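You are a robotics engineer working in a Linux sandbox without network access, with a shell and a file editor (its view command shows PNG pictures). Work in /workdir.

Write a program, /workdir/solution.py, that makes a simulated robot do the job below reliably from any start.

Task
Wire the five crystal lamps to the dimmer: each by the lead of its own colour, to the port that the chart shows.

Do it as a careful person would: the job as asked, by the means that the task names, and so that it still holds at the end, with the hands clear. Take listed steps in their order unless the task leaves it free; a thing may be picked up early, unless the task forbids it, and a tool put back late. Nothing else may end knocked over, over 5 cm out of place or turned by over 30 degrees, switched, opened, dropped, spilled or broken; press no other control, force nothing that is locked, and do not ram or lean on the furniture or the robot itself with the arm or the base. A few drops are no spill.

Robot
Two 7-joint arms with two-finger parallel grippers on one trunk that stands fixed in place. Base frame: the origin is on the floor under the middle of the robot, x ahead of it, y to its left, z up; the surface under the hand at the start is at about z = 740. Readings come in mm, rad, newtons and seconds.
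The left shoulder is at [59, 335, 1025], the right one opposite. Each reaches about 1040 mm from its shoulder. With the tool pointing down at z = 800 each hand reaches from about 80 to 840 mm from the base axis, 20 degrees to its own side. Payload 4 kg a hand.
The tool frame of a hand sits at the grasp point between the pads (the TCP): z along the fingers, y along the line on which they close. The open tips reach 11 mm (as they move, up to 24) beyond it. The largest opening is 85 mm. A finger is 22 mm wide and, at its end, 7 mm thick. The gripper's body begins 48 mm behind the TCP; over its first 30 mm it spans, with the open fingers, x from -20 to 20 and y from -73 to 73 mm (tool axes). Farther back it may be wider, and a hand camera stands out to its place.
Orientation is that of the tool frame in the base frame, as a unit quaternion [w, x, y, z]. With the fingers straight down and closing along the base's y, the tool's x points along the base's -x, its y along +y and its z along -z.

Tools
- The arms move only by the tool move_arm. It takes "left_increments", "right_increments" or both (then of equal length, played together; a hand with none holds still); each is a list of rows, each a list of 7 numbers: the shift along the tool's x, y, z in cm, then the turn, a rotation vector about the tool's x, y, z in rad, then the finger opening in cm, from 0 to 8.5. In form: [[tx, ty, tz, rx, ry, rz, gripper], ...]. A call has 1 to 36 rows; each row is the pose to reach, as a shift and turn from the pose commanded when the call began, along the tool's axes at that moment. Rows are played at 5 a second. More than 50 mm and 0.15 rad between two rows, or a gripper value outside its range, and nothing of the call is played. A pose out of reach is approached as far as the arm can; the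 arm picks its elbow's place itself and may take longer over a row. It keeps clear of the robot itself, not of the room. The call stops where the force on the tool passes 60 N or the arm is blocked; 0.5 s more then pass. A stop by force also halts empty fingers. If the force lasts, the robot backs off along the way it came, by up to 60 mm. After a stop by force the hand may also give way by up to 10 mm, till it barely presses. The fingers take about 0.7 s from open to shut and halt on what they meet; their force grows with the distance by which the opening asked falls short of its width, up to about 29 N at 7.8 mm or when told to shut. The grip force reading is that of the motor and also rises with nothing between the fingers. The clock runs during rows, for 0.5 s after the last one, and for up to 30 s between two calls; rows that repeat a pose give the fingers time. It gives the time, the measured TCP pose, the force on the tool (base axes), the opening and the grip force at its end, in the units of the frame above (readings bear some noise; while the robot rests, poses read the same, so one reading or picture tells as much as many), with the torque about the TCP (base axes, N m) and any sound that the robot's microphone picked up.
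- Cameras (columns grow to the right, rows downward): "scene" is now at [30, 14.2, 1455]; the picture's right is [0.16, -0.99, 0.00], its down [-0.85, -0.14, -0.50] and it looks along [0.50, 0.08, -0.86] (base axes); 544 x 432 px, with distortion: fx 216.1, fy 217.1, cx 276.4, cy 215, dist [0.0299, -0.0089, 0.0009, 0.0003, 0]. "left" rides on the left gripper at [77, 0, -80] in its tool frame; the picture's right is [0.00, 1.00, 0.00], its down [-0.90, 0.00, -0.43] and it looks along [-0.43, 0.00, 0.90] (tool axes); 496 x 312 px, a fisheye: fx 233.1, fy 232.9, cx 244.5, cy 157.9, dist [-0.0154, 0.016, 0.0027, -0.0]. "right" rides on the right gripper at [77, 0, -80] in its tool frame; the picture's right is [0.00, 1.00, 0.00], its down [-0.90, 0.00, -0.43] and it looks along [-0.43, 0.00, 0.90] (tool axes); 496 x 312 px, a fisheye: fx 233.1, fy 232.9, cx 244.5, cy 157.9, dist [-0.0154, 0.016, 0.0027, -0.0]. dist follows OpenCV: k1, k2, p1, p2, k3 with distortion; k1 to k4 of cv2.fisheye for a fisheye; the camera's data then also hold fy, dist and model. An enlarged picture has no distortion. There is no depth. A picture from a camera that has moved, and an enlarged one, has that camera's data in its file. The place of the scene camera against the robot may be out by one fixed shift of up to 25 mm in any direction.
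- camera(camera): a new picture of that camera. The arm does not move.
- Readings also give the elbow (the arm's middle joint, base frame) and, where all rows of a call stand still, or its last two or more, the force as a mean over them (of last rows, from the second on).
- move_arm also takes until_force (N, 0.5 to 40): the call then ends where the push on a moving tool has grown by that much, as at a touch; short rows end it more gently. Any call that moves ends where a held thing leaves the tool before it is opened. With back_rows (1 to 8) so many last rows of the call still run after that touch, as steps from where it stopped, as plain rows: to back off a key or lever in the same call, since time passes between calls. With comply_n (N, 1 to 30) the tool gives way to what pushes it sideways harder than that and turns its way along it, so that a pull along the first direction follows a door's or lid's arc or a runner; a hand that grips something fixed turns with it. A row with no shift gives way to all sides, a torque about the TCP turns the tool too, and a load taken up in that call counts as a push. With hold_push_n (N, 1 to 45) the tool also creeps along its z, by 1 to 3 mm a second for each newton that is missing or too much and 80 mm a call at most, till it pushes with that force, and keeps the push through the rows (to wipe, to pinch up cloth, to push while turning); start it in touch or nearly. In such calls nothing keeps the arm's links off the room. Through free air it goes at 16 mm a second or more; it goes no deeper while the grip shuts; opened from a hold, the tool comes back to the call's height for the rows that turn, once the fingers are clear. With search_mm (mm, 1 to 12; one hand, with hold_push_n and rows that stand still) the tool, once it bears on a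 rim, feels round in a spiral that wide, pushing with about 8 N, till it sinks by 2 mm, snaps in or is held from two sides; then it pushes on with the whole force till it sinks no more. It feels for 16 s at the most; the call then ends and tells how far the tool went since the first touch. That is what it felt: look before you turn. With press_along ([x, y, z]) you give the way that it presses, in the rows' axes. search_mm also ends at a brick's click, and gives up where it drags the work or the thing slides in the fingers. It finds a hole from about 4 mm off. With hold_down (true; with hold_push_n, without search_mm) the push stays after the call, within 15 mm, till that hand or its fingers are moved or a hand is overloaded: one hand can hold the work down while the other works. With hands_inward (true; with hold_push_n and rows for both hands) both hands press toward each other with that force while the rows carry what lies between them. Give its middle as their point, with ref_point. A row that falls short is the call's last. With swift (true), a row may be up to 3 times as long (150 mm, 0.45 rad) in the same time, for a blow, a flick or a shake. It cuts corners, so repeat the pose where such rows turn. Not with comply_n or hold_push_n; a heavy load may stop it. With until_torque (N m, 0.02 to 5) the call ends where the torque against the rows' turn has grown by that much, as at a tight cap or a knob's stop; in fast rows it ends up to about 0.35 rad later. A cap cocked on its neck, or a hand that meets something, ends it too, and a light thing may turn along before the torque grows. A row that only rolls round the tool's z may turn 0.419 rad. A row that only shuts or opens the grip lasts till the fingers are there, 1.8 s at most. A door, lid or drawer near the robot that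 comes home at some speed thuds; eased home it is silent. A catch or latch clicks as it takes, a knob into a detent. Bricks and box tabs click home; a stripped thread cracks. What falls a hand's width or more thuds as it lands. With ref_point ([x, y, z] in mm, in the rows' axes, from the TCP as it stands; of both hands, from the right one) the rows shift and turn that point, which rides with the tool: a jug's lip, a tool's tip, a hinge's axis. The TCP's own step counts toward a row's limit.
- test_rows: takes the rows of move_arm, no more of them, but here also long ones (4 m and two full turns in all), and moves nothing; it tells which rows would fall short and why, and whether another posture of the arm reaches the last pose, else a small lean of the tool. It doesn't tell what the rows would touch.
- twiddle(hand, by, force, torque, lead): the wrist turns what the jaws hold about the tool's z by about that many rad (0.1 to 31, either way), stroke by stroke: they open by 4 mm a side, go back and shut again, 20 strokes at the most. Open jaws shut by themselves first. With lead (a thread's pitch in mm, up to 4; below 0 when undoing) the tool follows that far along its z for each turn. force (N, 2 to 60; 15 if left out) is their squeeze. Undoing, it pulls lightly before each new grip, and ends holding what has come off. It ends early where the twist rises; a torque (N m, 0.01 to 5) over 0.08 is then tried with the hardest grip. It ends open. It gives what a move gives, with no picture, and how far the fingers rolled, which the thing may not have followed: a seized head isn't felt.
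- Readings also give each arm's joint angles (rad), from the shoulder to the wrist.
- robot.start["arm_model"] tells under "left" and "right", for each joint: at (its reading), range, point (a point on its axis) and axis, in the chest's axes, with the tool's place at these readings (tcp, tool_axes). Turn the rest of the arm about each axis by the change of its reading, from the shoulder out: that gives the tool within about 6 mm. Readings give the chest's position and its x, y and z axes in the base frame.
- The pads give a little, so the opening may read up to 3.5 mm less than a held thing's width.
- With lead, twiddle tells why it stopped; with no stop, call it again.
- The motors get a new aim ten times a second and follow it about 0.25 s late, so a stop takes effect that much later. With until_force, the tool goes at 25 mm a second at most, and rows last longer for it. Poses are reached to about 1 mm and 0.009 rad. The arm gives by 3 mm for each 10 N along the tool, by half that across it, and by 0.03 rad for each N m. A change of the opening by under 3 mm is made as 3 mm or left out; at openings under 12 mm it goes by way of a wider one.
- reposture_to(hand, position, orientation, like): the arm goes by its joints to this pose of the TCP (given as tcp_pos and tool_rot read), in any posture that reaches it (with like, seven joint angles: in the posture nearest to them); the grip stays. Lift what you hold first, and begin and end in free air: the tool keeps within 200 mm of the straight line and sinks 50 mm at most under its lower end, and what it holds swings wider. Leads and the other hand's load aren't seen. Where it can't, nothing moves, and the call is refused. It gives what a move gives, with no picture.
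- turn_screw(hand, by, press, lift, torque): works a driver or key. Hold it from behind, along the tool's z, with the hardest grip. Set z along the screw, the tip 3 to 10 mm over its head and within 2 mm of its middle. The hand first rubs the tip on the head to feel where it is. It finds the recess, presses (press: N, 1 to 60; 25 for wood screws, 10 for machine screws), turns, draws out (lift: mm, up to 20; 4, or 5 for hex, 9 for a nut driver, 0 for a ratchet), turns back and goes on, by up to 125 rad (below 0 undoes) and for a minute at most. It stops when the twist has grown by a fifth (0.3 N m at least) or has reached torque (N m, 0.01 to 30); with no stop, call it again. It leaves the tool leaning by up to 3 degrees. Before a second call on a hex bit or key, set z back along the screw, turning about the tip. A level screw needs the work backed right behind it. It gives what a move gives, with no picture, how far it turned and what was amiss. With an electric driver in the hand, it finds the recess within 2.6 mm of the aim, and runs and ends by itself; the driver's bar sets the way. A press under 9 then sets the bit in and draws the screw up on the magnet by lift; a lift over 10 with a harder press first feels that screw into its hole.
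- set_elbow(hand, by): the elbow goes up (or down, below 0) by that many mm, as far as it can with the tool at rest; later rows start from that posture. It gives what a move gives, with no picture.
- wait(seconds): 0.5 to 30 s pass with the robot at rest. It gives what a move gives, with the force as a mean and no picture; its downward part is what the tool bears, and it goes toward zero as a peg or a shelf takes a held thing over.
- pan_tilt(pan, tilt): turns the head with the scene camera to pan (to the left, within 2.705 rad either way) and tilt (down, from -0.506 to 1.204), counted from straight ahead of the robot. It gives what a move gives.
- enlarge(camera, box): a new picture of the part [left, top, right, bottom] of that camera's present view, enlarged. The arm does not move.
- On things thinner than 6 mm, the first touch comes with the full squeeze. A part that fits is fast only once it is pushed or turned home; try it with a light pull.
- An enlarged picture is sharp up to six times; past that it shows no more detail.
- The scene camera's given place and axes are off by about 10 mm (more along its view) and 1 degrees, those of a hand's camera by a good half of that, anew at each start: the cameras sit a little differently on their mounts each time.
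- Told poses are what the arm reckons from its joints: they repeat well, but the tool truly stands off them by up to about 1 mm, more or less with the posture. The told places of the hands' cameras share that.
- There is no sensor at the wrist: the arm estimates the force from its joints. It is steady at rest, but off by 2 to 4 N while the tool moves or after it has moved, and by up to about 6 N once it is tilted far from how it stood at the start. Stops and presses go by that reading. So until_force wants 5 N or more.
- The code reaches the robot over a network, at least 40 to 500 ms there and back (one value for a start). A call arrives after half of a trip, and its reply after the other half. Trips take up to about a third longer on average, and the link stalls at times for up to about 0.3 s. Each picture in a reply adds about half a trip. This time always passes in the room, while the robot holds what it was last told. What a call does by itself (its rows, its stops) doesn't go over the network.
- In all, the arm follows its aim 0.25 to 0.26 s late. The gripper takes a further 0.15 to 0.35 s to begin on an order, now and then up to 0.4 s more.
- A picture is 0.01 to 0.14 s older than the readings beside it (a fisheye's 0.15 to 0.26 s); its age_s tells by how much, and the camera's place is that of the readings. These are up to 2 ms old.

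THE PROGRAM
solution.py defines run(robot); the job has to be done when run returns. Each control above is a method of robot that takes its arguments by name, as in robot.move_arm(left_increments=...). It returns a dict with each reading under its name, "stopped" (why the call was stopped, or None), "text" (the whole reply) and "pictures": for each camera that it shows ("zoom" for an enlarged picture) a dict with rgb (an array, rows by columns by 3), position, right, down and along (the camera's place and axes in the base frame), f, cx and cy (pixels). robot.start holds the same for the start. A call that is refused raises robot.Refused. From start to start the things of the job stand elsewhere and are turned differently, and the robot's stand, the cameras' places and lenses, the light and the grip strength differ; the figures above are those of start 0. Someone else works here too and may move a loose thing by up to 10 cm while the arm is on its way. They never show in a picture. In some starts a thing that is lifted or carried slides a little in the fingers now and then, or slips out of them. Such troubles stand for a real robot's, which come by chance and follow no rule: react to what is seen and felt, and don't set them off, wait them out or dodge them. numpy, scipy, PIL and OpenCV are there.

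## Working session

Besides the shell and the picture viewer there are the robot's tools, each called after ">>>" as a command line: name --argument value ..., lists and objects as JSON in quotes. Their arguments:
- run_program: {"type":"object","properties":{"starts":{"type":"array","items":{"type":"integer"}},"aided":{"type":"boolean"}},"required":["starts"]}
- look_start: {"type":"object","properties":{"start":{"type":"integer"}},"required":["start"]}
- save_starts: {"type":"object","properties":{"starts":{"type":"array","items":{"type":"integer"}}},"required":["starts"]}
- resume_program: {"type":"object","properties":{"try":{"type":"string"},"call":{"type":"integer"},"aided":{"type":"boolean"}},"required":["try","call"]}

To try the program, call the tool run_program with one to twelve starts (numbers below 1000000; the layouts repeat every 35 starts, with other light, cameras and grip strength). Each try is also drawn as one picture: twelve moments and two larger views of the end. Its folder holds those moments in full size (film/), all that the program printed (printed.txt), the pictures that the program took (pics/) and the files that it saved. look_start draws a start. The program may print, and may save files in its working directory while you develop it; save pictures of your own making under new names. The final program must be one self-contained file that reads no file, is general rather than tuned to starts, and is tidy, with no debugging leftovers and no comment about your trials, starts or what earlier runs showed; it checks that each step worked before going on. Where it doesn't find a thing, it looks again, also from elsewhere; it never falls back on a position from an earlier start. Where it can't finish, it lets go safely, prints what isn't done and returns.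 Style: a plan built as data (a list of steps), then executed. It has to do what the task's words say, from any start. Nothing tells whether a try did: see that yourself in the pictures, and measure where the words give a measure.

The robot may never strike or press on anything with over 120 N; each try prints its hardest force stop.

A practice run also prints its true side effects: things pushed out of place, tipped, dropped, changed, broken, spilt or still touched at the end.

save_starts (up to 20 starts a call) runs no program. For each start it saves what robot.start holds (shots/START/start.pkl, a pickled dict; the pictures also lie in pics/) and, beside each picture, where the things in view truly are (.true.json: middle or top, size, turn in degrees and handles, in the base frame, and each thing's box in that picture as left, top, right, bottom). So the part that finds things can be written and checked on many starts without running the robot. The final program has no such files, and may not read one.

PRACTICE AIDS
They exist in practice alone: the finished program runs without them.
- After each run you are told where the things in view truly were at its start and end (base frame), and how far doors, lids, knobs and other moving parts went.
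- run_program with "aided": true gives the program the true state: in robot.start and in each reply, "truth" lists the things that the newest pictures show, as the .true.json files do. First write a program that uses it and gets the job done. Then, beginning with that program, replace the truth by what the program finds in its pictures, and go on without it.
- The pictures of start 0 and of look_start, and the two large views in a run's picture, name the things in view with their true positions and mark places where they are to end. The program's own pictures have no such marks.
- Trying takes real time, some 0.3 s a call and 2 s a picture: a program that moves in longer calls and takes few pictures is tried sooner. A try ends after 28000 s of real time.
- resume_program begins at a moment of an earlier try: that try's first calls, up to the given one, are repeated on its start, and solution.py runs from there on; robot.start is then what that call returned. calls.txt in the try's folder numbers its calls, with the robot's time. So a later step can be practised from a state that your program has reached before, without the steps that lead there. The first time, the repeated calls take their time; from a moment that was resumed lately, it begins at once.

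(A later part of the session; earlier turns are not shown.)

>>> run_program --starts '[20,21,22,23,24,25,26,27,28,29,30,31]' --aided false

```text
start 20: the program ran to its end; ended at 1447 s after 661 calls; force stops 0; side effects: none; picture: runs/050_start20/film.png
truly, at the start (base frame, mm): orange lead middle [306.0, 213.0, 743.0]; orange plug middle [443.0, 261.0, 747.0], turned -94.0 degrees; orange plug middle [436.0, 145.0, 747.0], turned -94.0 degrees; white lead middle [336.0, -293.0, 743.0]; white plug middle [477.0, -255.0, 747.0], turned -98.0 degrees; white plug middle [460.0, -370.0, 747.0], turned -98.0 degrees; purple lead middle [316.0, -168.0, 743.0]; purple plug middle [441.0, -95.0, 747.0], turned -83.0 degrees; purple plug middle [455.0, -210.0, 747.0], turned -83.0 degrees; blue lead middle [250.0, 306.0, 742.0]; blue plug middle [394.0, 306.0, 747.0], turned -113.0 degrees; blue plug middle [350.0, 200.0, 747.0], turned -114.0 degrees; green lead middle [379.0, 53.0, 743.0]; green plug middle [520.0, 89.0, 747.0], turned -99.0 degrees; green plug middle [501.0, -26.0, 747.0], turned -99.0 degrees; amethyst lamp middle [610.0, -147.0, 827.0], turned -92.0 degrees
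truly, at the end (base frame, mm): orange lead middle [450.0, 194.0, 753.0]; orange plug middle [562.0, 359.0, 770.0], turned -73.0 degrees; orange plug middle [559.0, 62.0, 770.0], turned -85.0 degrees; white lead middle [423.0, 100.0, 753.0]; white plug middle [525.0, 219.0, 769.0], turned -95.0 degrees; white plug middle [565.0, -9.0, 770.0], turned -85.0 degrees; purple lead middle [418.0, -20.0, 750.0]; purple plug middle [554.0, 98.0, 769.0], turned -84.0 degrees; purple plug middle [528.0, -144.0, 769.0], turned -92.0 degrees; blue lead middle [437.0, -109.0, 753.0]; blue plug middle [562.0, 26.0, 769.0], turned -84.0 degrees; blue plug middle [543.0, -262.0, 769.0], turned -89.0 degrees; green lead middle [501.0, -203.0, 755.0]; green plug middle [569.0, -46.0, 770.0], turned -84.0 degrees; green plug middle [651.0, -356.0, 770.0], turned -115.0 degrees; end ball middle [364.0, 600.0, 758.0], turned -90.0 degrees
Looking again: the green plug could not be set down
Looking again: the fingers did not get down to the table
Looking again: the fingers did not get down to the table
Looking again: the fingers did not get down to the table
Looking again: the fingers did not get down to the table
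Looking again: the orange lead was not gripped cleanly
Looking again: the orange cord does not lie free there
Looking again: the fingers did not get down to the table
Looking again: the fingers did not get down to the table
Looking again: the fingers did not get down to the table
Looking again: the fingers did not get down to the table
Looking again: the fingers did not get down to the table
Looking again: the fingers did not get down to the table
Looking again: the fingers did not get down to the table
Could not connect the orange lead: the orange lead is not fully plugged in
Looking again: the orange plug is not where it was seen
Looking again: the orange plug could not be set down
All five lamps are wired.

start 21: the program ran to its end; ended at 1061 s after 476 calls; force stops 0; side effects: none; picture: runs/050_start21/film.png
truly, at the start (base frame, mm): orange lead middle [314.0, 67.0, 742.0]; orange plug middle [458.0, 53.0, 747.0], turned -119.0 degrees; orange plug middle [402.0, -48.0, 747.0], turned -119.0 degrees; white lead middle [330.0, -228.0, 744.0]; white plug middle [479.0, -236.0, 747.0], turned -115.0 degrees; white plug middle [421.0, -335.0, 747.0], turned -117.0 degrees; purple lead middle [358.0, -278.0, 743.0]; purple plug middle [462.0, -177.0, 747.0], turned -71.0 degrees; purple plug middle [505.0, -288.0, 747.0], turned -70.0 degrees; blue lead middle [358.0, 221.0, 743.0]; blue plug middle [458.0, 327.0, 747.0], turned -67.0 degrees; blue plug middle [503.0, 220.0, 747.0], turned -67.0 degrees; green lead middle [417.0, -3.0, 745.0]; green plug middle [537.0, 53.0, 747.0], turned -83.0 degrees; green plug middle [551.0, -62.0, 747.0], turned -83.0 degrees; selenite lamp middle [702.0, 133.0, 840.0], turned -70.0 degrees
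truly, at the end (base frame, mm): orange lead middle [482.0, 119.0, 754.0]; orange plug middle [592.0, -31.0, 769.0], turned 81.0 degrees; orange plug middle [588.0, 285.0, 770.0], turned -83.0 degrees; white lead middle [521.0, -62.0, 765.0]; white plug middle [626.0, 105.0, 770.0], turned -68.0 degrees; white plug middle [584.0, -103.0, 770.0], turned -96.0 degrees; purple lead middle [467.0, -110.0, 751.0]; purple plug middle [598.0, 4.0, 770.0], turned -97.0 degrees; purple plug middle [572.0, -255.0, 770.0], turned -92.0 degrees; blue lead middle [496.0, -226.0, 755.0]; blue plug middle [589.0, -67.0, 770.0], turned -97.0 degrees; blue plug middle [627.0, -364.0, 770.0], turned -95.0 degrees; green lead middle [496.0, -287.0, 750.0]; green plug middle [579.0, -138.0, 769.0], turned -97.0 degrees; green plug middle [590.0, -475.0, 770.0], turned -94.0 degrees; end ball middle [414.0, 500.0, 758.0], turned -90.0 degrees
All five lamps are wired.

start 22: the program ran to its end; ended at 1250 s after 552 calls; force stops 0; side effects: none; picture: runs/050_start22/film.png
truly, at the start (base frame, mm): orange lead middle [419.0, 49.0, 743.0]; orange plug middle [511.0, 162.0, 747.0], turned -63.0 degrees; orange plug middle [564.0, 59.0, 747.0], turned -63.0 degrees; white lead middle [469.0, -345.0, 743.0]; white plug middle [577.0, -248.0, 747.0], turned -71.0 degrees; white plug middle [614.0, -358.0, 747.0], turned -71.0 degrees; purple lead middle [419.0, -105.0, 743.0]; purple plug middle [554.0, -59.0, 747.0], turned -88.0 degrees; purple plug middle [549.0, -175.0, 747.0], turned -94.0 degrees; blue lead middle [515.0, 338.0, 743.0]; blue plug middle [660.0, 344.0, 747.0], turned -111.0 degrees; blue plug middle [618.0, 236.0, 747.0], turned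 -111.0 degrees; green lead middle [446.0, -89.0, 743.0]; green plug middle [562.0, -2.0, 747.0], turned -76.0 degrees; green plug middle [589.0, -114.0, 747.0], turned -76.0 degrees; selenite lamp middle [721.0, 116.0, 840.0], turned -98.0 degrees
truly, at the end (base frame, mm): orange lead middle [598.0, 113.0, 752.0]; orange plug middle [774.0, 241.0, 769.0], turned -72.0 degrees; orange plug middle [635.0, -32.0, 770.0], turned -84.0 degrees; white lead middle [521.0, 3.0, 752.0]; white plug middle [640.0, 128.0, 770.0], turned -96.0 degrees; white plug middle [645.0, -104.0, 770.0], turned -83.0 degrees; purple lead middle [518.0, -138.0, 751.0]; purple plug middle [631.0, 3.0, 769.0], turned -82.0 degrees; purple plug middle [646.0, -254.0, 770.0], turned -80.0 degrees; blue lead middle [532.0, -218.0, 755.0]; blue plug middle [640.0, -68.0, 771.0], turned -81.0 degrees; blue plug middle [655.0, -355.0, 770.0], turned -90.0 degrees; green lead middle [563.0, -302.0, 750.0]; green plug middle [650.0, -140.0, 769.0], turned -82.0 degrees; green plug middle [696.0, -457.0, 770.0], turned -107.0 degrees; end ball middle [464.0, 500.0, 758.0], turned -90.0 degrees
All five lamps are wired.

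start 23: the program ran to its end; ended at 923 s after 484 calls; force stops 0; side effects: none; picture: runs/050_start23/film.png
truly, at the start (base frame, mm): orange lead middle [262.0, 26.0, 741.0]; orange plug middle [405.0, 9.0, 747.0], turned -120.0 degrees; orange plug middle [349.0, -93.0, 747.0], turned -120.0 degrees; white lead middle [362.0, -412.0, 743.0]; white plug middle [441.0, -290.0, 747.0], turned -56.0 degrees; white plug middle [505.0, -387.0, 747.0], turned -57.0 degrees; purple lead middle [356.0, -265.0, 743.0]; purple plug middle [494.0, -220.0, 747.0], turned -95.0 degrees; purple plug middle [483.0, -335.0, 747.0], turned -96.0 degrees; blue lead middle [330.0, 179.0, 743.0]; blue plug middle [441.0, 272.0, 747.0], turned -74.0 degrees; blue plug middle [473.0, 160.0, 747.0], turned -74.0 degrees; green lead middle [349.0, -99.0, 743.0]; green plug middle [489.0, -59.0, 747.0], turned -98.0 degrees; green plug middle [474.0, -174.0, 747.0], turned -98.0 degrees; selenite lamp middle [622.0, 56.0, 840.0], turned -66.0 degrees
truly, at the end (base frame, mm): orange lead middle [425.0, 67.0, 751.0]; orange plug middle [542.0, 217.0, 770.0], turned -92.0 degrees; orange plug middle [531.0, -90.0, 769.0], turned -95.0 degrees; white lead middle [410.0, -74.0, 751.0]; white plug middle [549.0, 23.0, 770.0], turned -66.0 degrees; white plug middle [526.0, -162.0, 770.0], turned -94.0 degrees; purple lead middle [418.0, -172.0, 753.0]; purple plug middle [532.0, -55.0, 769.0], turned -93.0 degrees; purple plug middle [545.0, -299.0, 770.0], turned -90.0 degrees; blue lead middle [450.0, -284.0, 756.0]; blue plug middle [528.0, -126.0, 770.0], turned -94.0 degrees; blue plug middle [588.0, -417.0, 770.0], turned -83.0 degrees; green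 lead middle [435.0, -357.0, 751.0]; green plug middle [522.0, -199.0, 769.0], turned -92.0 degrees; green plug middle [559.0, -528.0, 769.0], turned -114.0 degrees; end ball middle [364.0, 510.0, 758.0], turned -90.0 degrees
Looking again: the fingers did not get down to the table
Looking again: the fingers did not get down to the table
Looking again: the blue plug has shifted in the fingers
All five lamps are wired.

start 24: the program ran to its end; ended at 1290 s after 573 calls; force stops 0; side effects: none; picture: runs/050_start24/film.png
truly, at the start (base frame, mm): orange lead middle [514.0, 155.0, 743.0]; orange plug middle [649.0, 207.0, 747.0], turned -92.0 degrees; orange plug middle [644.0, 92.0, 747.0], turned -92.0 degrees; white lead middle [451.0, -157.0, 745.0]; white plug middle [593.0, -180.0, 747.0], turned -123.0 degrees; white plug middle [530.0, -282.0, 747.0], turned -126.0 degrees; purple lead middle [490.0, -167.0, 743.0]; purple plug middle [624.0, -115.0, 747.0], turned -95.0 degrees; purple plug middle [622.0, -230.0, 747.0], turned -99.0 degrees; blue lead middle [433.0, 331.0, 742.0]; blue plug middle [569.0, 381.0, 747.0], turned -93.0 degrees; blue plug middle [563.0, 266.0, 747.0], turned -93.0 degrees; green lead middle [490.0, 25.0, 745.0]; green plug middle [597.0, 59.0, 747.0], turned 116.0 degrees; green plug middle [605.0, -56.0, 747.0], turned 50.0 degrees; selenite lamp middle [760.0, 156.0, 840.0], turned -93.0 degrees
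truly, at the end (base frame, mm): orange lead middle [642.0, 200.0, 756.0]; orange plug middle [794.0, 317.0, 771.0], turned -101.0 degrees; orange plug middle [704.0, 25.0, 770.0], turned -104.0 degrees; white lead middle [557.0, 61.0, 750.0]; white plug middle [678.0, 159.0, 769.0], turned -91.0 degrees; white plug middle [689.0, -46.0, 769.0], turned -102.0 degrees; purple lead middle [584.0, -67.0, 753.0]; purple plug middle [712.0, 60.0, 769.0], turned -101.0 degrees; purple plug middle [692.0, -200.0, 769.0], turned -90.0 degrees; blue lead middle [587.0, -149.0, 754.0]; blue plug middle [695.0, -10.0, 770.0], turned -102.0 degrees; blue plug middle [707.0, -298.0, 770.0], turned -96.0 degrees; green lead middle [627.0, -236.0, 763.0]; green plug middle [681.0, -81.0, 770.0], turned 80.0 degrees; green plug middle [694.0, -420.0, 770.0], turned 89.0 degrees; end ball middle [514.0, 550.0, 758.0], turned -90.0 degrees
Looking again: the orange cord does not lie free there
Looking again: the orange cord does not lie free there
Looking again: the orange cord does not lie free there
Looking again: the orange lead was not gripped cleanly
Looking again: the orange cord does not lie free there
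Looking again: the orange cord does not lie free there
Looking again: the orange cord does not lie free there
All five lamps are wired.

start 25: the program ran to its end; ended at 907 s after 431 calls; force stops 0; side effects: none; picture: runs/050_start25/film.png
truly, at the start (base frame, mm): orange lead middle [306.0, -34.0, 741.0]; orange plug middle [436.0, 32.0, 747.0], turned -86.0 degrees; orange plug middle [442.0, -81.0, 747.0], turned -86.0 degrees; white lead middle [381.0, -372.0, 743.0]; white plug middle [526.0, -379.0, 747.0], turned -116.0 degrees; white plug middle [474.0, -483.0, 747.0], turned -116.0 degrees; purple lead middle [328.0, -244.0, 743.0]; purple plug middle [446.0, -160.0, 747.0], turned -80.0 degrees; purple plug middle [470.0, -273.0, 747.0], turned -78.0 degrees; blue lead middle [385.0, 154.0, 743.0]; blue plug middle [525.0, 191.0, 747.0], turned -99.0 degrees; blue plug middle [507.0, 76.0, 747.0], turned -99.0 degrees; green lead middle [392.0, -138.0, 743.0]; green plug middle [495.0, -37.0, 747.0], turned -76.0 degrees; green plug middle [538.0, -146.0, 747.0], turned -70.0 degrees; agate lamp middle [679.0, -352.0, 822.0], turned -92.0 degrees
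truly, at the end (base frame, mm): orange lead middle [491.0, 128.0, 751.0]; orange plug middle [607.0, 279.0, 770.0], turned -87.0 degrees; orange plug middle [601.0, -29.0, 769.0], turned -103.0 degrees; white lead middle [477.0, 44.0, 753.0]; white plug middle [605.0, 155.0, 770.0], turned -107.0 degrees; white plug middle [586.0, -99.0, 770.0], turned -102.0 degrees; purple lead middle [488.0, -118.0, 752.0]; purple plug middle [609.0, 6.0, 770.0], turned -101.0 degrees; purple plug middle [607.0, -245.0, 770.0], turned -90.0 degrees; blue lead middle [481.0, -203.0, 753.0]; blue plug middle [594.0, -65.0, 769.0], turned -101.0 degrees; blue plug middle [598.0, -348.0, 770.0], turned -94.0 degrees; green lead middle [479.0, -291.0, 751.0]; green plug middle [579.0, -135.0, 770.0], turned -100.0 degrees; green plug middle [584.0, -466.0, 770.0], turned -95.0 degrees; end ball middle [414.0, 500.0, 758.0], turned -90.0 degrees
All five lamps are wired.

start 26: the program ran to its end; ended at 1157 s after 518 calls; force stops 0; side effects: none; picture: runs/050_start26/film.png
truly, at the start (base frame, mm): orange lead middle [451.0, 161.0, 743.0]; orange plug middle [593.0, 189.0, 747.0], turned -102.0 degrees; orange plug middle [569.0, 76.0, 747.0], turned -102.0 degrees; white lead middle [509.0, -321.0, 743.0]; white plug middle [649.0, -282.0, 747.0], turned -98.0 degrees; white plug middle [632.0, -397.0, 747.0], turned -98.0 degrees; purple lead middle [502.0, -145.0, 743.0]; purple plug middle [644.0, -115.0, 747.0], turned -102.0 degrees; purple plug middle [621.0, -229.0, 747.0], turned -102.0 degrees; blue lead middle [523.0, 367.0, 743.0]; blue plug middle [667.0, 385.0, 747.0], turned -107.0 degrees; blue plug middle [633.0, 273.0,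 747.0], turned -107.0 degrees; green lead middle [530.0, -87.0, 743.0]; green plug middle [664.0, -33.0, 747.0], turned -91.0 degrees; green plug middle [662.0, -149.0, 747.0], turned -91.0 degrees; agate lamp middle [763.0, -305.0, 822.0], turned -95.0 degrees
truly, at the end (base frame, mm): orange lead middle [615.0, 170.0, 752.0]; orange plug middle [738.0, 332.0, 770.0], turned -68.0 degrees; orange plug middle [714.0, 14.0, 770.0], turned -100.0 degrees; white lead middle [598.0, 89.0, 754.0]; white plug middle [730.0, 198.0, 770.0], turned -107.0 degrees; white plug middle [703.0, -58.0, 770.0], turned -99.0 degrees; purple lead middle [604.0, -100.0, 754.0]; purple plug middle [719.0, 48.0, 769.0], turned -97.0 degrees; purple plug middle [694.0, -201.0, 770.0], turned -90.0 degrees; blue lead middle [579.0, -141.0, 752.0]; blue plug middle [707.0, -22.0, 769.0], turned -99.0 degrees; blue plug middle [682.0, -297.0, 770.0], turned -97.0 degrees; green lead middle [641.0, -222.0, 752.0]; green plug middle [696.0, -93.0, 769.0], turned -100.0 degrees; green plug middle [748.0, -419.0, 770.0], turned -104.0 degrees; end ball middle [514.0, 550.0, 758.0], turned -90.0 degrees
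Looking again: the fingers did not get down to the table
Looking again: the fingers did not get down to the table
Looking again: the white plug could not be made out
All five lamps are wired.

start 27: the program ran to its end; ended at 924 s after 470 calls; force stops 0; side effects: none; picture: runs/050_start27/film.png
truly, at the start (base frame, mm): orange lead middle [287.0, -19.0, 744.0]; orange plug middle [430.0, 2.0, 747.0], turned -105.0 degrees; orange plug middle [401.0, -109.0, 747.0], turned -107.0 degrees; white lead middle [353.0, -461.0, 743.0]; white plug middle [490.0, -414.0, 747.0], turned -94.0 degrees; white plug middle [481.0, -529.0, 747.0], turned -94.0 degrees; purple lead middle [357.0, -144.0, 743.0]; purple plug middle [503.0, -132.0, 747.0], turned -108.0 degrees; purple plug middle [465.0, -242.0, 747.0], turned -108.0 degrees; blue lead middle [288.0, 245.0, 742.0]; blue plug middle [428.0, 284.0, 747.0], turned -98.0 degrees; blue plug middle [412.0, 170.0, 747.0], turned -98.0 degrees; green lead middle [347.0, -96.0, 743.0]; green plug middle [486.0, -61.0, 747.0], turned -99.0 degrees; green plug middle [470.0, -177.0, 747.0], turned -102.0 degrees; agate lamp middle [649.0, -409.0, 822.0], turned -89.0 degrees
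truly, at the end (base frame, mm): orange lead middle [447.0, 81.0, 751.0]; orange plug middle [561.0, 240.0, 770.0], turned -96.0 degrees; orange plug middle [542.0, -79.0, 769.0], turned -81.0 degrees; white lead middle [423.0, -51.0, 753.0]; white plug middle [535.0, 84.0, 770.0], turned -80.0 degrees; white plug middle [555.0, -151.0, 771.0], turned -79.0 degrees; purple lead middle [425.0, -178.0, 751.0]; purple plug middle [536.0, -44.0, 770.0], turned -79.0 degrees; purple plug middle [559.0, -295.0, 770.0], turned -91.0 degrees; blue lead middle [443.0, -270.0, 755.0]; blue plug middle [549.0, -115.0, 770.0], turned -78.0 degrees; blue plug middle [568.0, -409.0, 769.0], turned -91.0 degrees; green lead middle [442.0, -347.0, 751.0]; green plug middle [563.0, -186.0, 770.0], turned -79.0 degrees; green plug middle [537.0, -513.0, 770.0], turned -99.0 degrees; end ball middle [364.0, 450.0, 758.0], turned -90.0 degrees
All five lamps are wired.

start 28: the program ran to its end; ended at 794 s after 423 calls; force stops 0; side effects: none; picture: runs/050_start28/film.png
truly, at the start (base frame, mm): orange lead middle [429.0, 41.0, 749.0]; orange plug middle [534.0, 85.0, 747.0], turned -83.0 degrees; orange plug middle [549.0, -30.0, 747.0], turned -83.0 degrees; white lead middle [353.0, -282.0, 741.0]; white plug middle [493.0, -306.0, 747.0], turned -122.0 degrees; white plug middle [439.0, -399.0, 747.0], turned -123.0 degrees; purple lead middle [352.0, -184.0, 740.0]; purple plug middle [492.0, -138.0, 747.0], turned -90.0 degrees; purple plug middle [478.0, -227.0, 747.0], turned -84.0 degrees; blue lead middle [362.0, 192.0, 742.0]; blue plug middle [504.0, 168.0, 747.0], turned -123.0 degrees; blue plug middle [442.0, 71.0, 747.0],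 turned -123.0 degrees; green lead middle [487.0, -144.0, 743.0]; green plug middle [623.0, -94.0, 747.0], turned -93.0 degrees; green plug middle [616.0, -210.0, 747.0], turned -93.0 degrees; selenite lamp middle [749.0, 78.0, 840.0], turned -108.0 degrees
truly, at the end (base frame, mm): orange lead middle [581.0, 87.0, 757.0]; orange plug middle [675.0, 216.0, 770.0], turned -71.0 degrees; orange plug middle [687.0, -78.0, 770.0], turned -101.0 degrees; white lead middle [565.0, -38.0, 755.0]; white plug middle [672.0, 102.0, 770.0], turned -106.0 degrees; white plug middle [676.0, -149.0, 770.0], turned -99.0 degrees; purple lead middle [546.0, -160.0, 750.0]; purple plug middle [693.0, -43.0, 769.0], turned -98.0 degrees; purple plug middle [635.0, -296.0, 770.0], turned -89.0 degrees; blue lead middle [580.0, -221.0, 760.0]; blue plug middle [682.0, -114.0, 769.0], turned -100.0 degrees; blue plug middle [633.0, -406.0, 770.0], turned -90.0 degrees; green lead middle [559.0, -347.0, 754.0]; green plug middle [670.0, -185.0, 770.0], turned -97.0 degrees; green plug middle [651.0, -522.0, 770.0], turned -90.0 degrees; end ball middle [464.0, 450.0, 758.0], turned -90.0 degrees
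All five lamps are wired.

start 29: the program ran to its end; ended at 1068 s after 532 calls; force stops 0; side effects: none; picture: runs/050_start29/film.png
truly, at the start (base frame, mm): orange lead middle [481.0, 160.0, 743.0]; orange plug middle [578.0, 269.0, 747.0], turned -66.0 degrees; orange plug middle [625.0, 167.0, 747.0], turned -64.0 degrees; white lead middle [548.0, -340.0, 743.0]; white plug middle [648.0, -235.0, 747.0], turned -67.0 degrees; white plug middle [693.0, -342.0, 747.0], turned -67.0 degrees; purple lead middle [478.0, -44.0, 743.0]; purple plug middle [621.0, -70.0, 747.0], turned -121.0 degrees; purple plug middle [557.0, -166.0, 747.0], turned -124.0 degrees; blue lead middle [394.0, 283.0, 740.0]; blue plug middle [526.0, 341.0, 747.0], turned -89.0 degrees; blue plug middle [527.0, 227.0, 747.0], turned -89.0 degrees; green lead middle [477.0, 77.0, 746.0]; green plug middle [628.0, 91.0, 747.0], turned -102.0 degrees; green plug middle [583.0, -9.0, 747.0], turned -101.0 degrees; amethyst lamp middle [818.0, -137.0, 827.0], turned -93.0 degrees
truly, at the end (base frame, mm): orange lead middle [634.0, 230.0, 754.0]; orange plug middle [792.0, 379.0, 771.0], turned -76.0 degrees; orange plug middle [685.0, 67.0, 770.0], turned -89.0 degrees; white lead middle [562.0, 96.0, 754.0]; white plug middle [681.0, 223.0, 770.0], turned -94.0 degrees; white plug middle [689.0, -6.0, 770.0], turned -87.0 degrees; purple lead middle [589.0, -31.0, 751.0]; purple plug middle [684.0, 102.0, 769.0], turned -87.0 degrees; purple plug middle [737.0, -133.0, 770.0], turned -93.0 degrees; blue lead middle [597.0, -111.0, 754.0]; blue plug middle [688.0, 30.0, 769.0], turned -87.0 degrees; blue plug middle [738.0, -249.0, 769.0], turned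 -91.0 degrees; green lead middle [616.0, -213.0, 752.0]; green plug middle [690.0, -42.0, 770.0], turned -88.0 degrees; green plug middle [751.0, -369.0, 770.0], turned -103.0 degrees; thumb nut middle [481.0, -585.0, 756.0], turned -90.0 degrees
Looking again: the fingers did not get down to the table
Looking again: the fingers did not get down to the table
Looking again: the fingers did not get down to the table
All five lamps are wired.

start 30: the program ran to its end; ended at 958 s after 479 calls; force stops 0; side effects: none; picture: runs/050_start30/film.png
truly, at the start (base frame, mm): orange lead middle [447.0, 187.0, 743.0]; orange plug middle [551.0, 291.0, 747.0], turned -68.0 degrees; orange plug middle [589.0, 181.0, 747.0], turned -67.0 degrees; white lead middle [459.0, -283.0, 743.0]; white plug middle [587.0, -215.0, 747.0], turned -86.0 degrees; white plug middle [596.0, -331.0, 747.0], turned -86.0 degrees; purple lead middle [404.0, -27.0, 743.0]; purple plug middle [508.0, 86.0, 747.0], turned -60.0 degrees; purple plug middle [545.0, -38.0, 747.0], turned -70.0 degrees; blue lead middle [456.0, 443.0, 743.0]; blue plug middle [584.0, 512.0, 747.0], turned -85.0 degrees; blue plug middle [593.0, 396.0, 747.0], turned -85.0 degrees; green lead middle [445.0, 96.0, 744.0]; green plug middle [573.0, 125.0, 747.0], turned -106.0 degrees; green plug middle [580.0, 23.0, 747.0], turned -100.0 degrees; amethyst lamp middle [707.0, -88.0, 827.0], turned -92.0 degrees
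truly, at the end (base frame, mm): orange lead middle [525.0, 240.0, 756.0]; orange plug middle [632.0, 390.0, 769.0], turned -82.0 degrees; orange plug middle [652.0, 125.0, 769.0], turned -98.0 degrees; white lead middle [529.0, 168.0, 754.0]; white plug middle [665.0, 274.0, 770.0], turned -83.0 degrees; white plug middle [644.0, 53.0, 770.0], turned -96.0 degrees; purple lead middle [520.0, 47.0, 749.0]; purple plug middle [656.0, 160.0, 769.0], turned -96.0 degrees; purple plug middle [626.0, -85.0, 769.0], turned -93.0 degrees; blue lead middle [541.0, -54.0, 752.0]; blue plug middle [649.0, 89.0, 770.0], turned -97.0 degrees; blue plug middle [643.0, -210.0, 770.0], turned -90.0 degrees; green lead middle [544.0, -127.0, 752.0]; green plug middle [640.0, 17.0, 770.0], turned -96.0 degrees; green plug middle [662.0, -304.0, 770.0], turned -121.0 degrees; thumb nut middle [432.0, -535.0, 756.0], turned -90.0 degrees
Looking again: the fingers did not get down to the table
Looking again: the white lead was not gripped cleanly
All five lamps are wired.

start 31: the program ran to its end; ended at 1006 s after 493 calls; force stops 1, the hardest at 60 N; side effects: none; picture: runs/050_start31/film.png
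truly, at the start (base frame, mm): orange lead middle [423.0, -61.0, 743.0]; orange plug middle [512.0, 53.0, 747.0], turned -60.0 degrees; orange plug middle [571.0, -54.0, 747.0], turned -68.0 degrees; white lead middle [452.0, -336.0, 743.0]; white plug middle [597.0, -340.0, 747.0], turned -115.0 degrees; white plug middle [548.0, -445.0, 747.0], turned -115.0 degrees; purple lead middle [392.0, -193.0, 743.0]; purple plug middle [512.0, -110.0, 747.0], turned -73.0 degrees; purple plug middle [531.0, -213.0, 747.0], turned -77.0 degrees; blue lead middle [416.0, 341.0, 743.0]; blue plug middle [559.0, 313.0, 747.0], turned -125.0 degrees; blue plug middle [493.0, 217.0, 747.0], turned -125.0 degrees; green lead middle [451.0, -55.0, 745.0]; green plug middle [592.0, -13.0, 747.0], turned -93.0 degrees; green plug middle [575.0, -127.0, 747.0], turned -95.0 degrees; selenite lamp middle [710.0, 123.0, 840.0], turned -85.0 degrees
truly, at the end (base frame, mm): orange lead middle [576.0, 124.0, 751.0]; orange plug middle [693.0, 280.0, 770.0], turned -95.0 degrees; orange plug middle [668.0, -40.0, 770.0], turned -85.0 degrees; white lead middle [535.0, -28.0, 752.0]; white plug middle [630.0, 115.0, 770.0], turned -84.0 degrees; white plug middle [678.0, -112.0, 770.0], turned -83.0 degrees; purple lead middle [521.0, -123.0, 750.0]; purple plug middle [665.0, -5.0, 770.0], turned -82.0 degrees; purple plug middle [622.0, -246.0, 769.0], turned -90.0 degrees; blue lead middle [539.0, -223.0, 754.0]; blue plug middle [674.0, -77.0, 770.0], turned -82.0 degrees; blue plug middle [631.0, -370.0, 770.0], turned -85.0 degrees; green lead middle [615.0, -312.0, 759.0]; green plug middle [682.0, -148.0, 770.0], turned -84.0 degrees; green plug middle [764.0, -459.0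, 770.0], turned -118.0 degrees; end ball middle [464.0, 500.0, 758.0], turned -90.0 degrees
Looking again: the white plug does not sit cleanly in the fingers
Looking again: the right hand was stopped: stopped in row 2 (right hand): the force on the tool changed by as much as was asked; the commanded pose now lies on the row's line, as far along as the tool got
All five lamps are wired.
```

```bash
cd /workdir && md5sum solution.py final_v1.py && ls runs/050_start20/pics | head -14; ls runs/050_start20/pics | tail -8; ls runs/050_start20/film
```

```text
5a64f7f1908cb1f078d48233bd7cbc06  solution.py
5a64f7f1908cb1f078d48233bd7cbc06  final_v1.py
000_left.json
000_left.png
000_right.json
000_right.png
000_scene.json
000_scene.png
005_scene.json
005_scene.png
006_zoom.json
006_zoom.png
007_zoom.json
007_zoom.png
008_zoom.json
008_zoom.png
716_zoom.json
716_zoom.png
717_zoom.json
717_zoom.png
718_zoom.json
718_zoom.png
719_zoom.json
719_zoom.png
00_0s.png
01_32s.png
02_85s.png
03_132s.png
04_192s.png
05_296s.png
06_483s.png
07_688s.png
08_861s.png
09_1009s.png
10_1249s.png
11_1447s.png
```

>>> run_program --starts '[32,33,34]' --aided false

```text
start 32: the program ran to its end; ended at 1005 s after 478 calls; force stops 0; side effects: none; picture: runs/051_start32/film.png
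truly, at the start (base frame, mm): orange lead middle [270.0, 61.0, 743.0]; orange plug middle [414.0, 36.0, 747.0], turned -121.0 degrees; orange plug middle [349.0, -60.0, 747.0], turned -120.0 degrees; white lead middle [323.0, -471.0, 743.0]; white plug middle [423.0, -366.0, 747.0], turned -67.0 degrees; white plug middle [469.0, -472.0, 747.0], turned -67.0 degrees; purple lead middle [303.0, -148.0, 743.0]; purple plug middle [427.0, -65.0, 747.0], turned -83.0 degrees; purple plug middle [440.0, -180.0, 747.0], turned -84.0 degrees; blue lead middle [341.0, 93.0, 743.0]; blue plug middle [415.0, 218.0, 747.0], turned -54.0 degrees; blue plug middle [483.0, 124.0, 747.0], turned -54.0 degrees; green lead middle [365.0, -76.0, 743.0]; green plug middle [502.0, -29.0, 747.0], turned -94.0 degrees; green plug middle [494.0, -145.0, 747.0], turned -94.0 degrees; amethyst lamp middle [622.0, -247.0, 827.0], turned -97.0 degrees
truly, at the end (base frame, mm): orange lead middle [463.0, 107.0, 751.0]; orange plug middle [582.0, 261.0, 770.0], turned -87.0 degrees; orange plug middle [570.0, -34.0, 770.0], turned -83.0 degrees; white lead middle [440.0, -21.0, 753.0]; white plug middle [548.0, 109.0, 770.0], turned -73.0 degrees; white plug middle [580.0, -106.0, 770.0], turned -82.0 degrees; purple lead middle [430.0, -125.0, 751.0]; purple plug middle [565.0, 1.0, 770.0], turned -81.0 degrees; purple plug middle [542.0, -238.0, 769.0], turned -97.0 degrees; blue lead middle [454.0, -215.0, 753.0]; blue plug middle [575.0, -71.0, 770.0], turned -82.0 degrees; blue plug middle [563.0, -360.0, 770.0], turned -88.0 degrees; green lead middle [454.0, -298.0, 753.0]; green plug middle [585.0, -142.0, 770.0], turned -80.0 degrees; green plug middle [541.0, -462.0, 770.0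], turned -95.0 degrees; end ball middle [364.0, 500.0, 758.0], turned -90.0 degrees
All five lamps are wired.

start 33: the program ran to its end; ended at 1160 s after 555 calls; force stops 0; side effects: none; picture: runs/051_start33/film.png
truly, at the start (base frame, mm): orange lead middle [365.0, -3.0, 743.0]; orange plug middle [465.0, 103.0, 747.0], turned -67.0 degrees; orange plug middle [510.0, -3.0, 747.0], turned -68.0 degrees; white lead middle [335.0, -276.0, 743.0]; white plug middle [480.0, -278.0, 747.0], turned -114.0 degrees; white plug middle [433.0, -383.0, 747.0], turned -114.0 degrees; purple lead middle [403.0, -227.0, 743.0]; purple plug middle [549.0, -228.0, 747.0], turned -114.0 degrees; purple plug middle [502.0, -334.0, 747.0], turned -114.0 degrees; blue lead middle [414.0, 166.0, 743.0]; blue plug middle [487.0, 292.0, 747.0], turned -54.0 degrees; blue plug middle [555.0, 198.0, 747.0], turned -54.0 degrees; green lead middle [410.0, -5.0, 743.0]; green plug middle [545.0, 49.0, 747.0], turned -92.0 degrees; green plug middle [541.0, -67.0, 747.0], turned -91.0 degrees; amethyst lamp middle [684.0, -296.0, 827.0], turned -94.0 degrees
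truly, at the end (base frame, mm): orange lead middle [531.0, 59.0, 752.0]; orange plug middle [683.0, 215.0, 770.0], turned -56.0 degrees; orange plug middle [587.0, -95.0, 770.0], turned -88.0 degrees; white lead middle [468.0, -43.0, 751.0]; white plug middle [584.0, 91.0, 770.0], turned -90.0 degrees; white plug middle [590.0, -167.0, 770.0], turned -88.0 degrees; purple lead middle [469.0, -181.0, 751.0]; purple plug middle [585.0, -59.0, 770.0], turned -87.0 degrees; purple plug middle [603.0, -288.0, 769.0], turned -95.0 degrees; blue lead middle [482.0, -278.0, 753.0]; blue plug middle [589.0, -131.0, 770.0], turned -87.0 degrees; blue plug middle [607.0, -414.0, 770.0], turned -88.0 degrees; green lead middle [502.0, -379.0, 752.0]; green plug middle [592.0, -203.0, 770.0], turned -87.0 degrees; green plug middle [611.0, -536.0, 770.0], turned -83.0 degrees; end ball middle [414.0, 510.0, 758.0], turned -90.0 degrees
Looking again: the green plug could not be made out
Looking again: the fingers did not get down to the table
Looking again: the blue plug has shifted in the fingers
Looking again: the orange plug does not sit cleanly in the fingers
Looking again: the orange plug does not sit cleanly in the fingers
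All five lamps are wired.

start 34: the program ran to its end; ended at 1162 s after 509 calls; force stops 0; side effects: none; picture: runs/051_start34/film.png
truly, at the start (base frame, mm): orange lead middle [334.0, 28.0, 742.0]; orange plug middle [457.0, 105.0, 747.0], turned -81.0 degrees; orange plug middle [474.0, -10.0, 747.0], turned -81.0 degrees; white lead middle [446.0, -386.0, 743.0]; white plug middle [577.0, -324.0, 747.0], turned -88.0 degrees; white plug middle [580.0, -440.0, 747.0], turned -88.0 degrees; purple lead middle [385.0, -239.0, 743.0]; purple plug middle [483.0, -131.0, 747.0], turned -66.0 degrees; purple plug middle [531.0, -237.0, 747.0], turned -66.0 degrees; blue lead middle [414.0, 333.0, 743.0]; blue plug middle [558.0, 355.0, 747.0], turned -105.0 degrees; blue plug middle [528.0, 242.0, 747.0], turned -105.0 degrees; green lead middle [408.0, -26.0, 743.0]; green plug middle [541.0, 33.0, 747.0], turned -90.0 degrees; green plug middle [541.0, -84.0, 747.0], turned -90.0 degrees; amethyst lamp middle [712.0, -190.0, 827.0], turned -87.0 degrees
truly, at the end (base frame, mm): orange lead middle [533.0, 172.0, 751.0]; orange plug middle [698.0, 297.0, 770.0], turned -82.0 degrees; orange plug middle [577.0, 11.0, 769.0], turned -84.0 degrees; white lead middle [488.0, 45.0, 755.0]; white plug middle [636.0, 159.0, 770.0], turned -84.0 degrees; white plug middle [586.0, -61.0, 770.0], turned -83.0 degrees; purple lead middle [481.0, -94.0, 751.0]; purple plug middle [573.0, 46.0, 770.0], turned -83.0 degrees; purple plug middle [631.0, -197.0, 769.0], turned -87.0 degrees; blue lead middle [512.0, -153.0, 757.0]; blue plug middle [581.0, -25.0, 769.0], turned -85.0 degrees; blue plug middle [612.0, -315.0, 769.0],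 turned -87.0 degrees; green lead middle [494.0, -261.0, 751.0]; green plug middle [590.0, -97.0, 770.0], turned -82.0 degrees; green plug middle [618.0, -412.0, 770.0], turned -100.0 degrees; end ball middle [414.0, 550.0, 758.0], turned -90.0 degrees
Looking again: the white lead was not gripped cleanly
All five lamps are wired.
```

```bash
cd /workdir && python - <<'E'
import glob,cv2,numpy as np,re,os
runs=sorted(glob.glob('runs/05[01]_start*'),key=lambda r:int(r.split('start')[1]))
def fit(im,w,h,t):
    s=min(w/im.shape[1],h/im.shape[0]); im=cv2.resize(im,None,fx=s,fy=s,interpolation=cv2.INTER_AREA)
    o=np.zeros((h,w,3),np.uint8); o[:im.shape[0],:im.shape[1]]=im
    cv2.putText(o,t,(4,20),0,0.7,(0,255,255),2); return o
charts,ends=[],[]
for r in runs:
    z=sorted(glob.glob(r+'/pics/*_zoom.png')); n=r.split('start')[1]
    im=cv2.imread(z[3]); h,w=im.shape[:2]
    charts.append(fit(im[:,int(w*.12):int(w*.88)],320,270,n))
    f=cv2.imread(sorted(glob.glob(r+'/film/*.png'))[-1]); h,w=f.shape[:2]
    ends.append(fit(cv2.resize(f[int(h*.24):int(h*.68),int(w*.08):int(w*.92)],None,fx=2,fy=2),560,235,n))
cv2.imwrite('v/charts.png',np.vstack([np.hstack(charts[i:i+5]) for i in (0,5,10)]))
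cv2.imwrite('v/ends.png',np.vstack([np.hstack(ends[i:i+3]) for i in range(0,15,3)]))
E
```

```text
(no output)
```

View /workdir/v/charts.png

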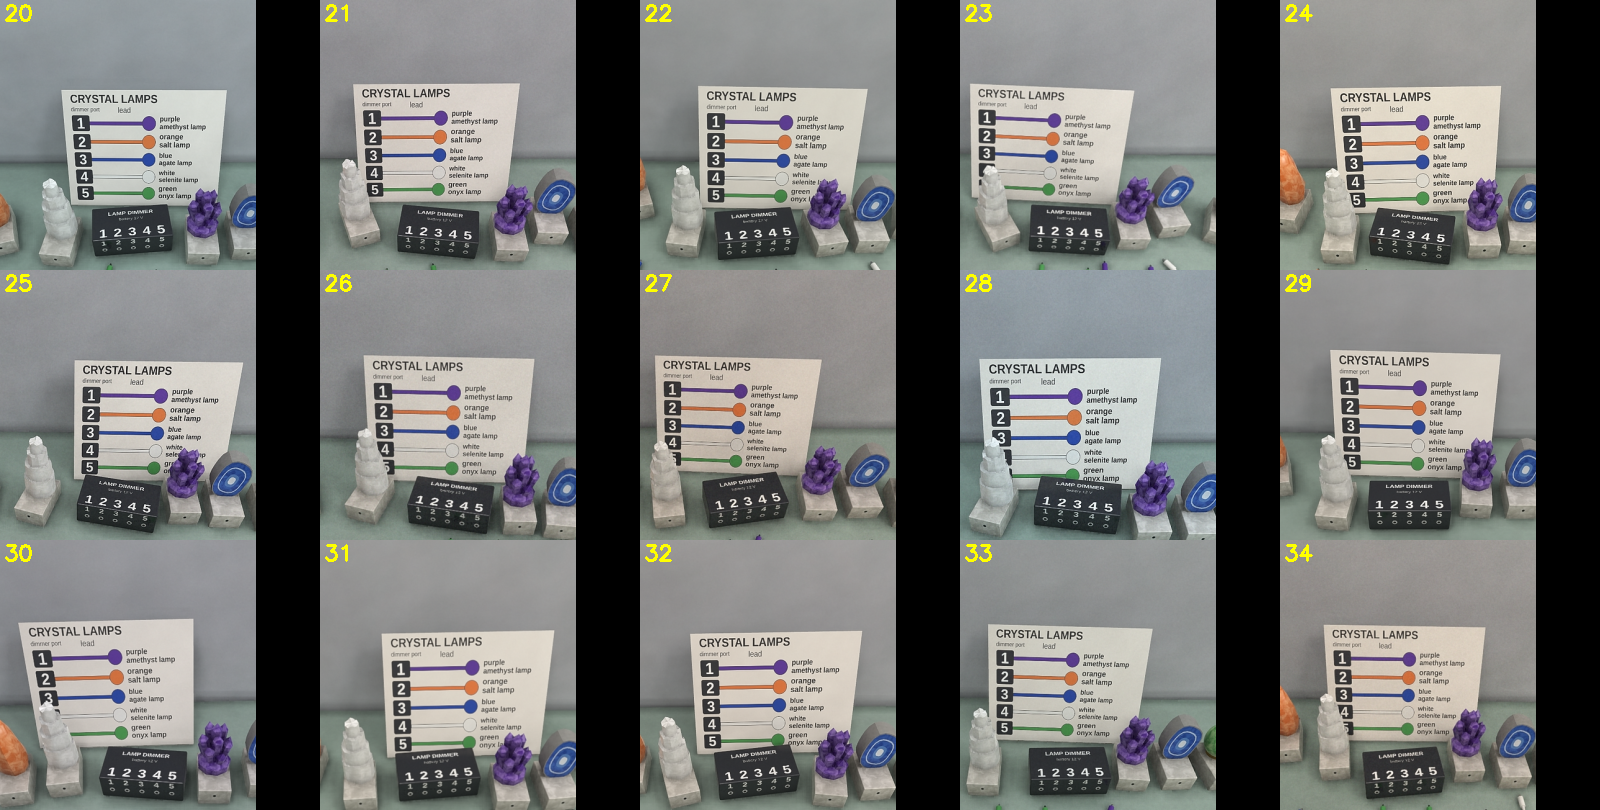

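View /workdir/v/ends.png

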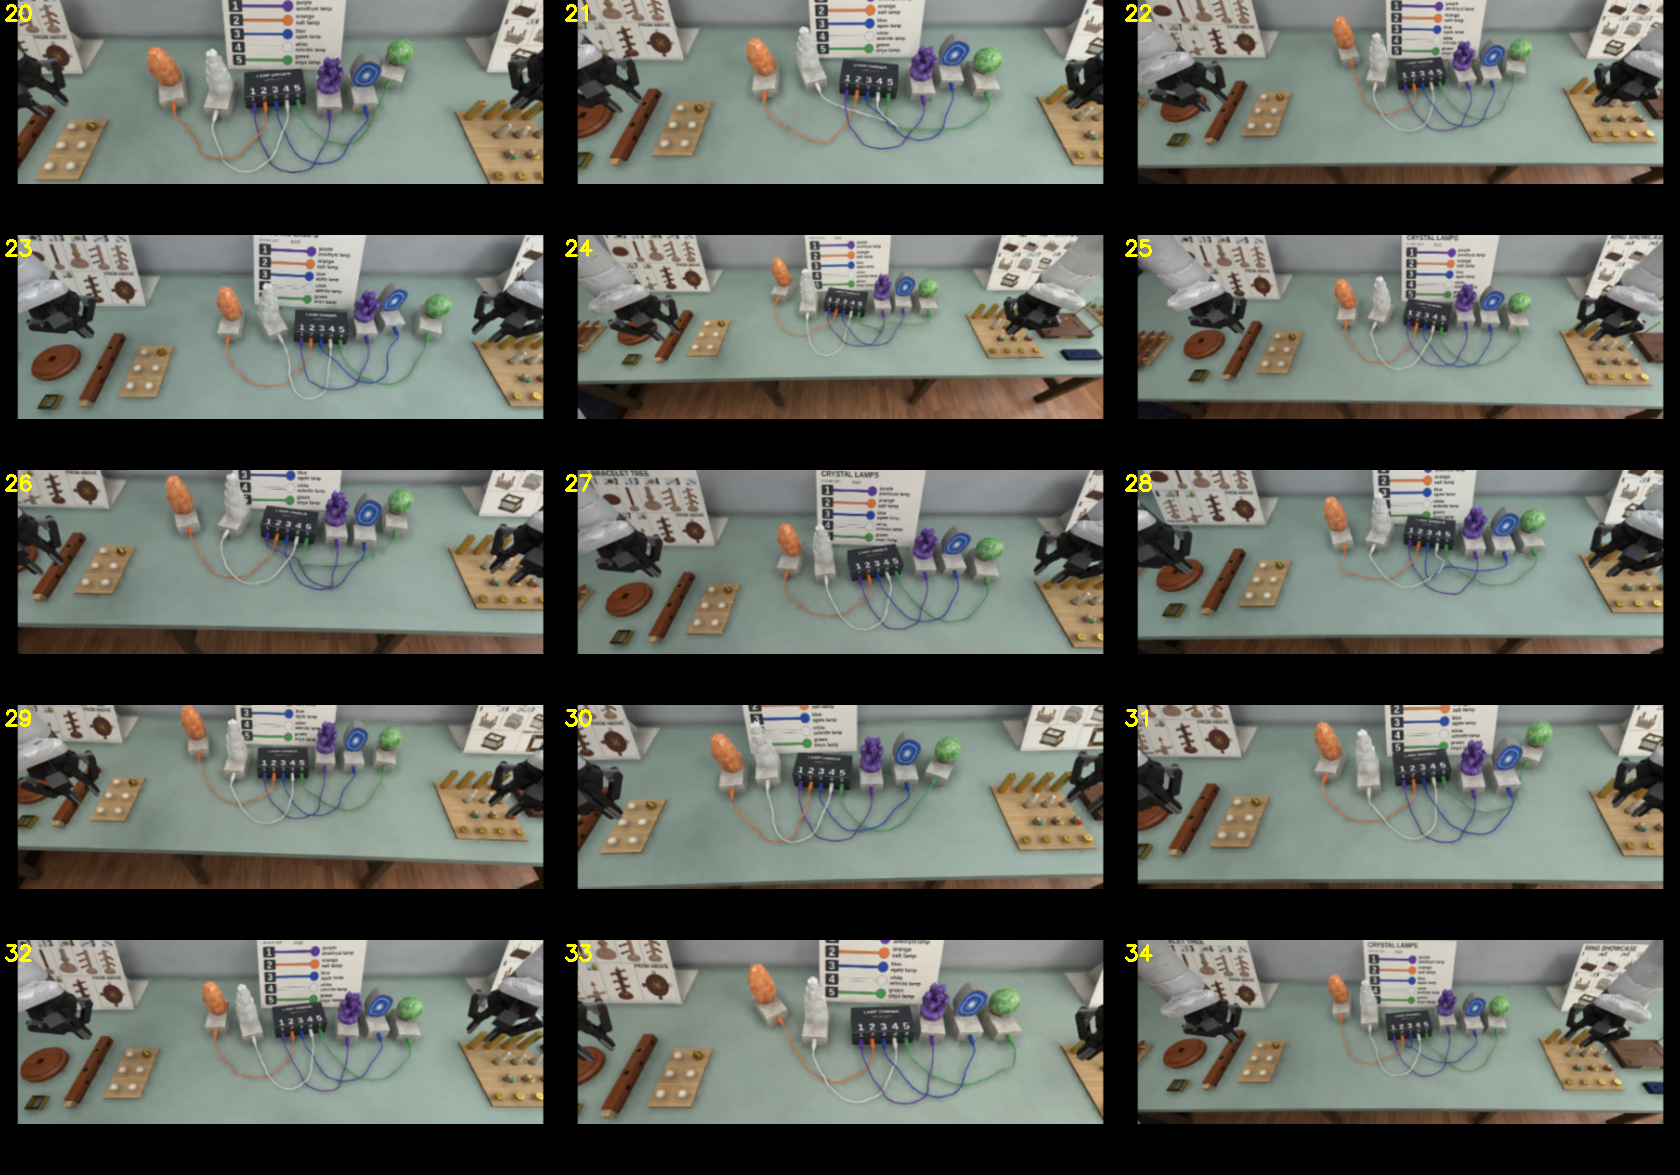

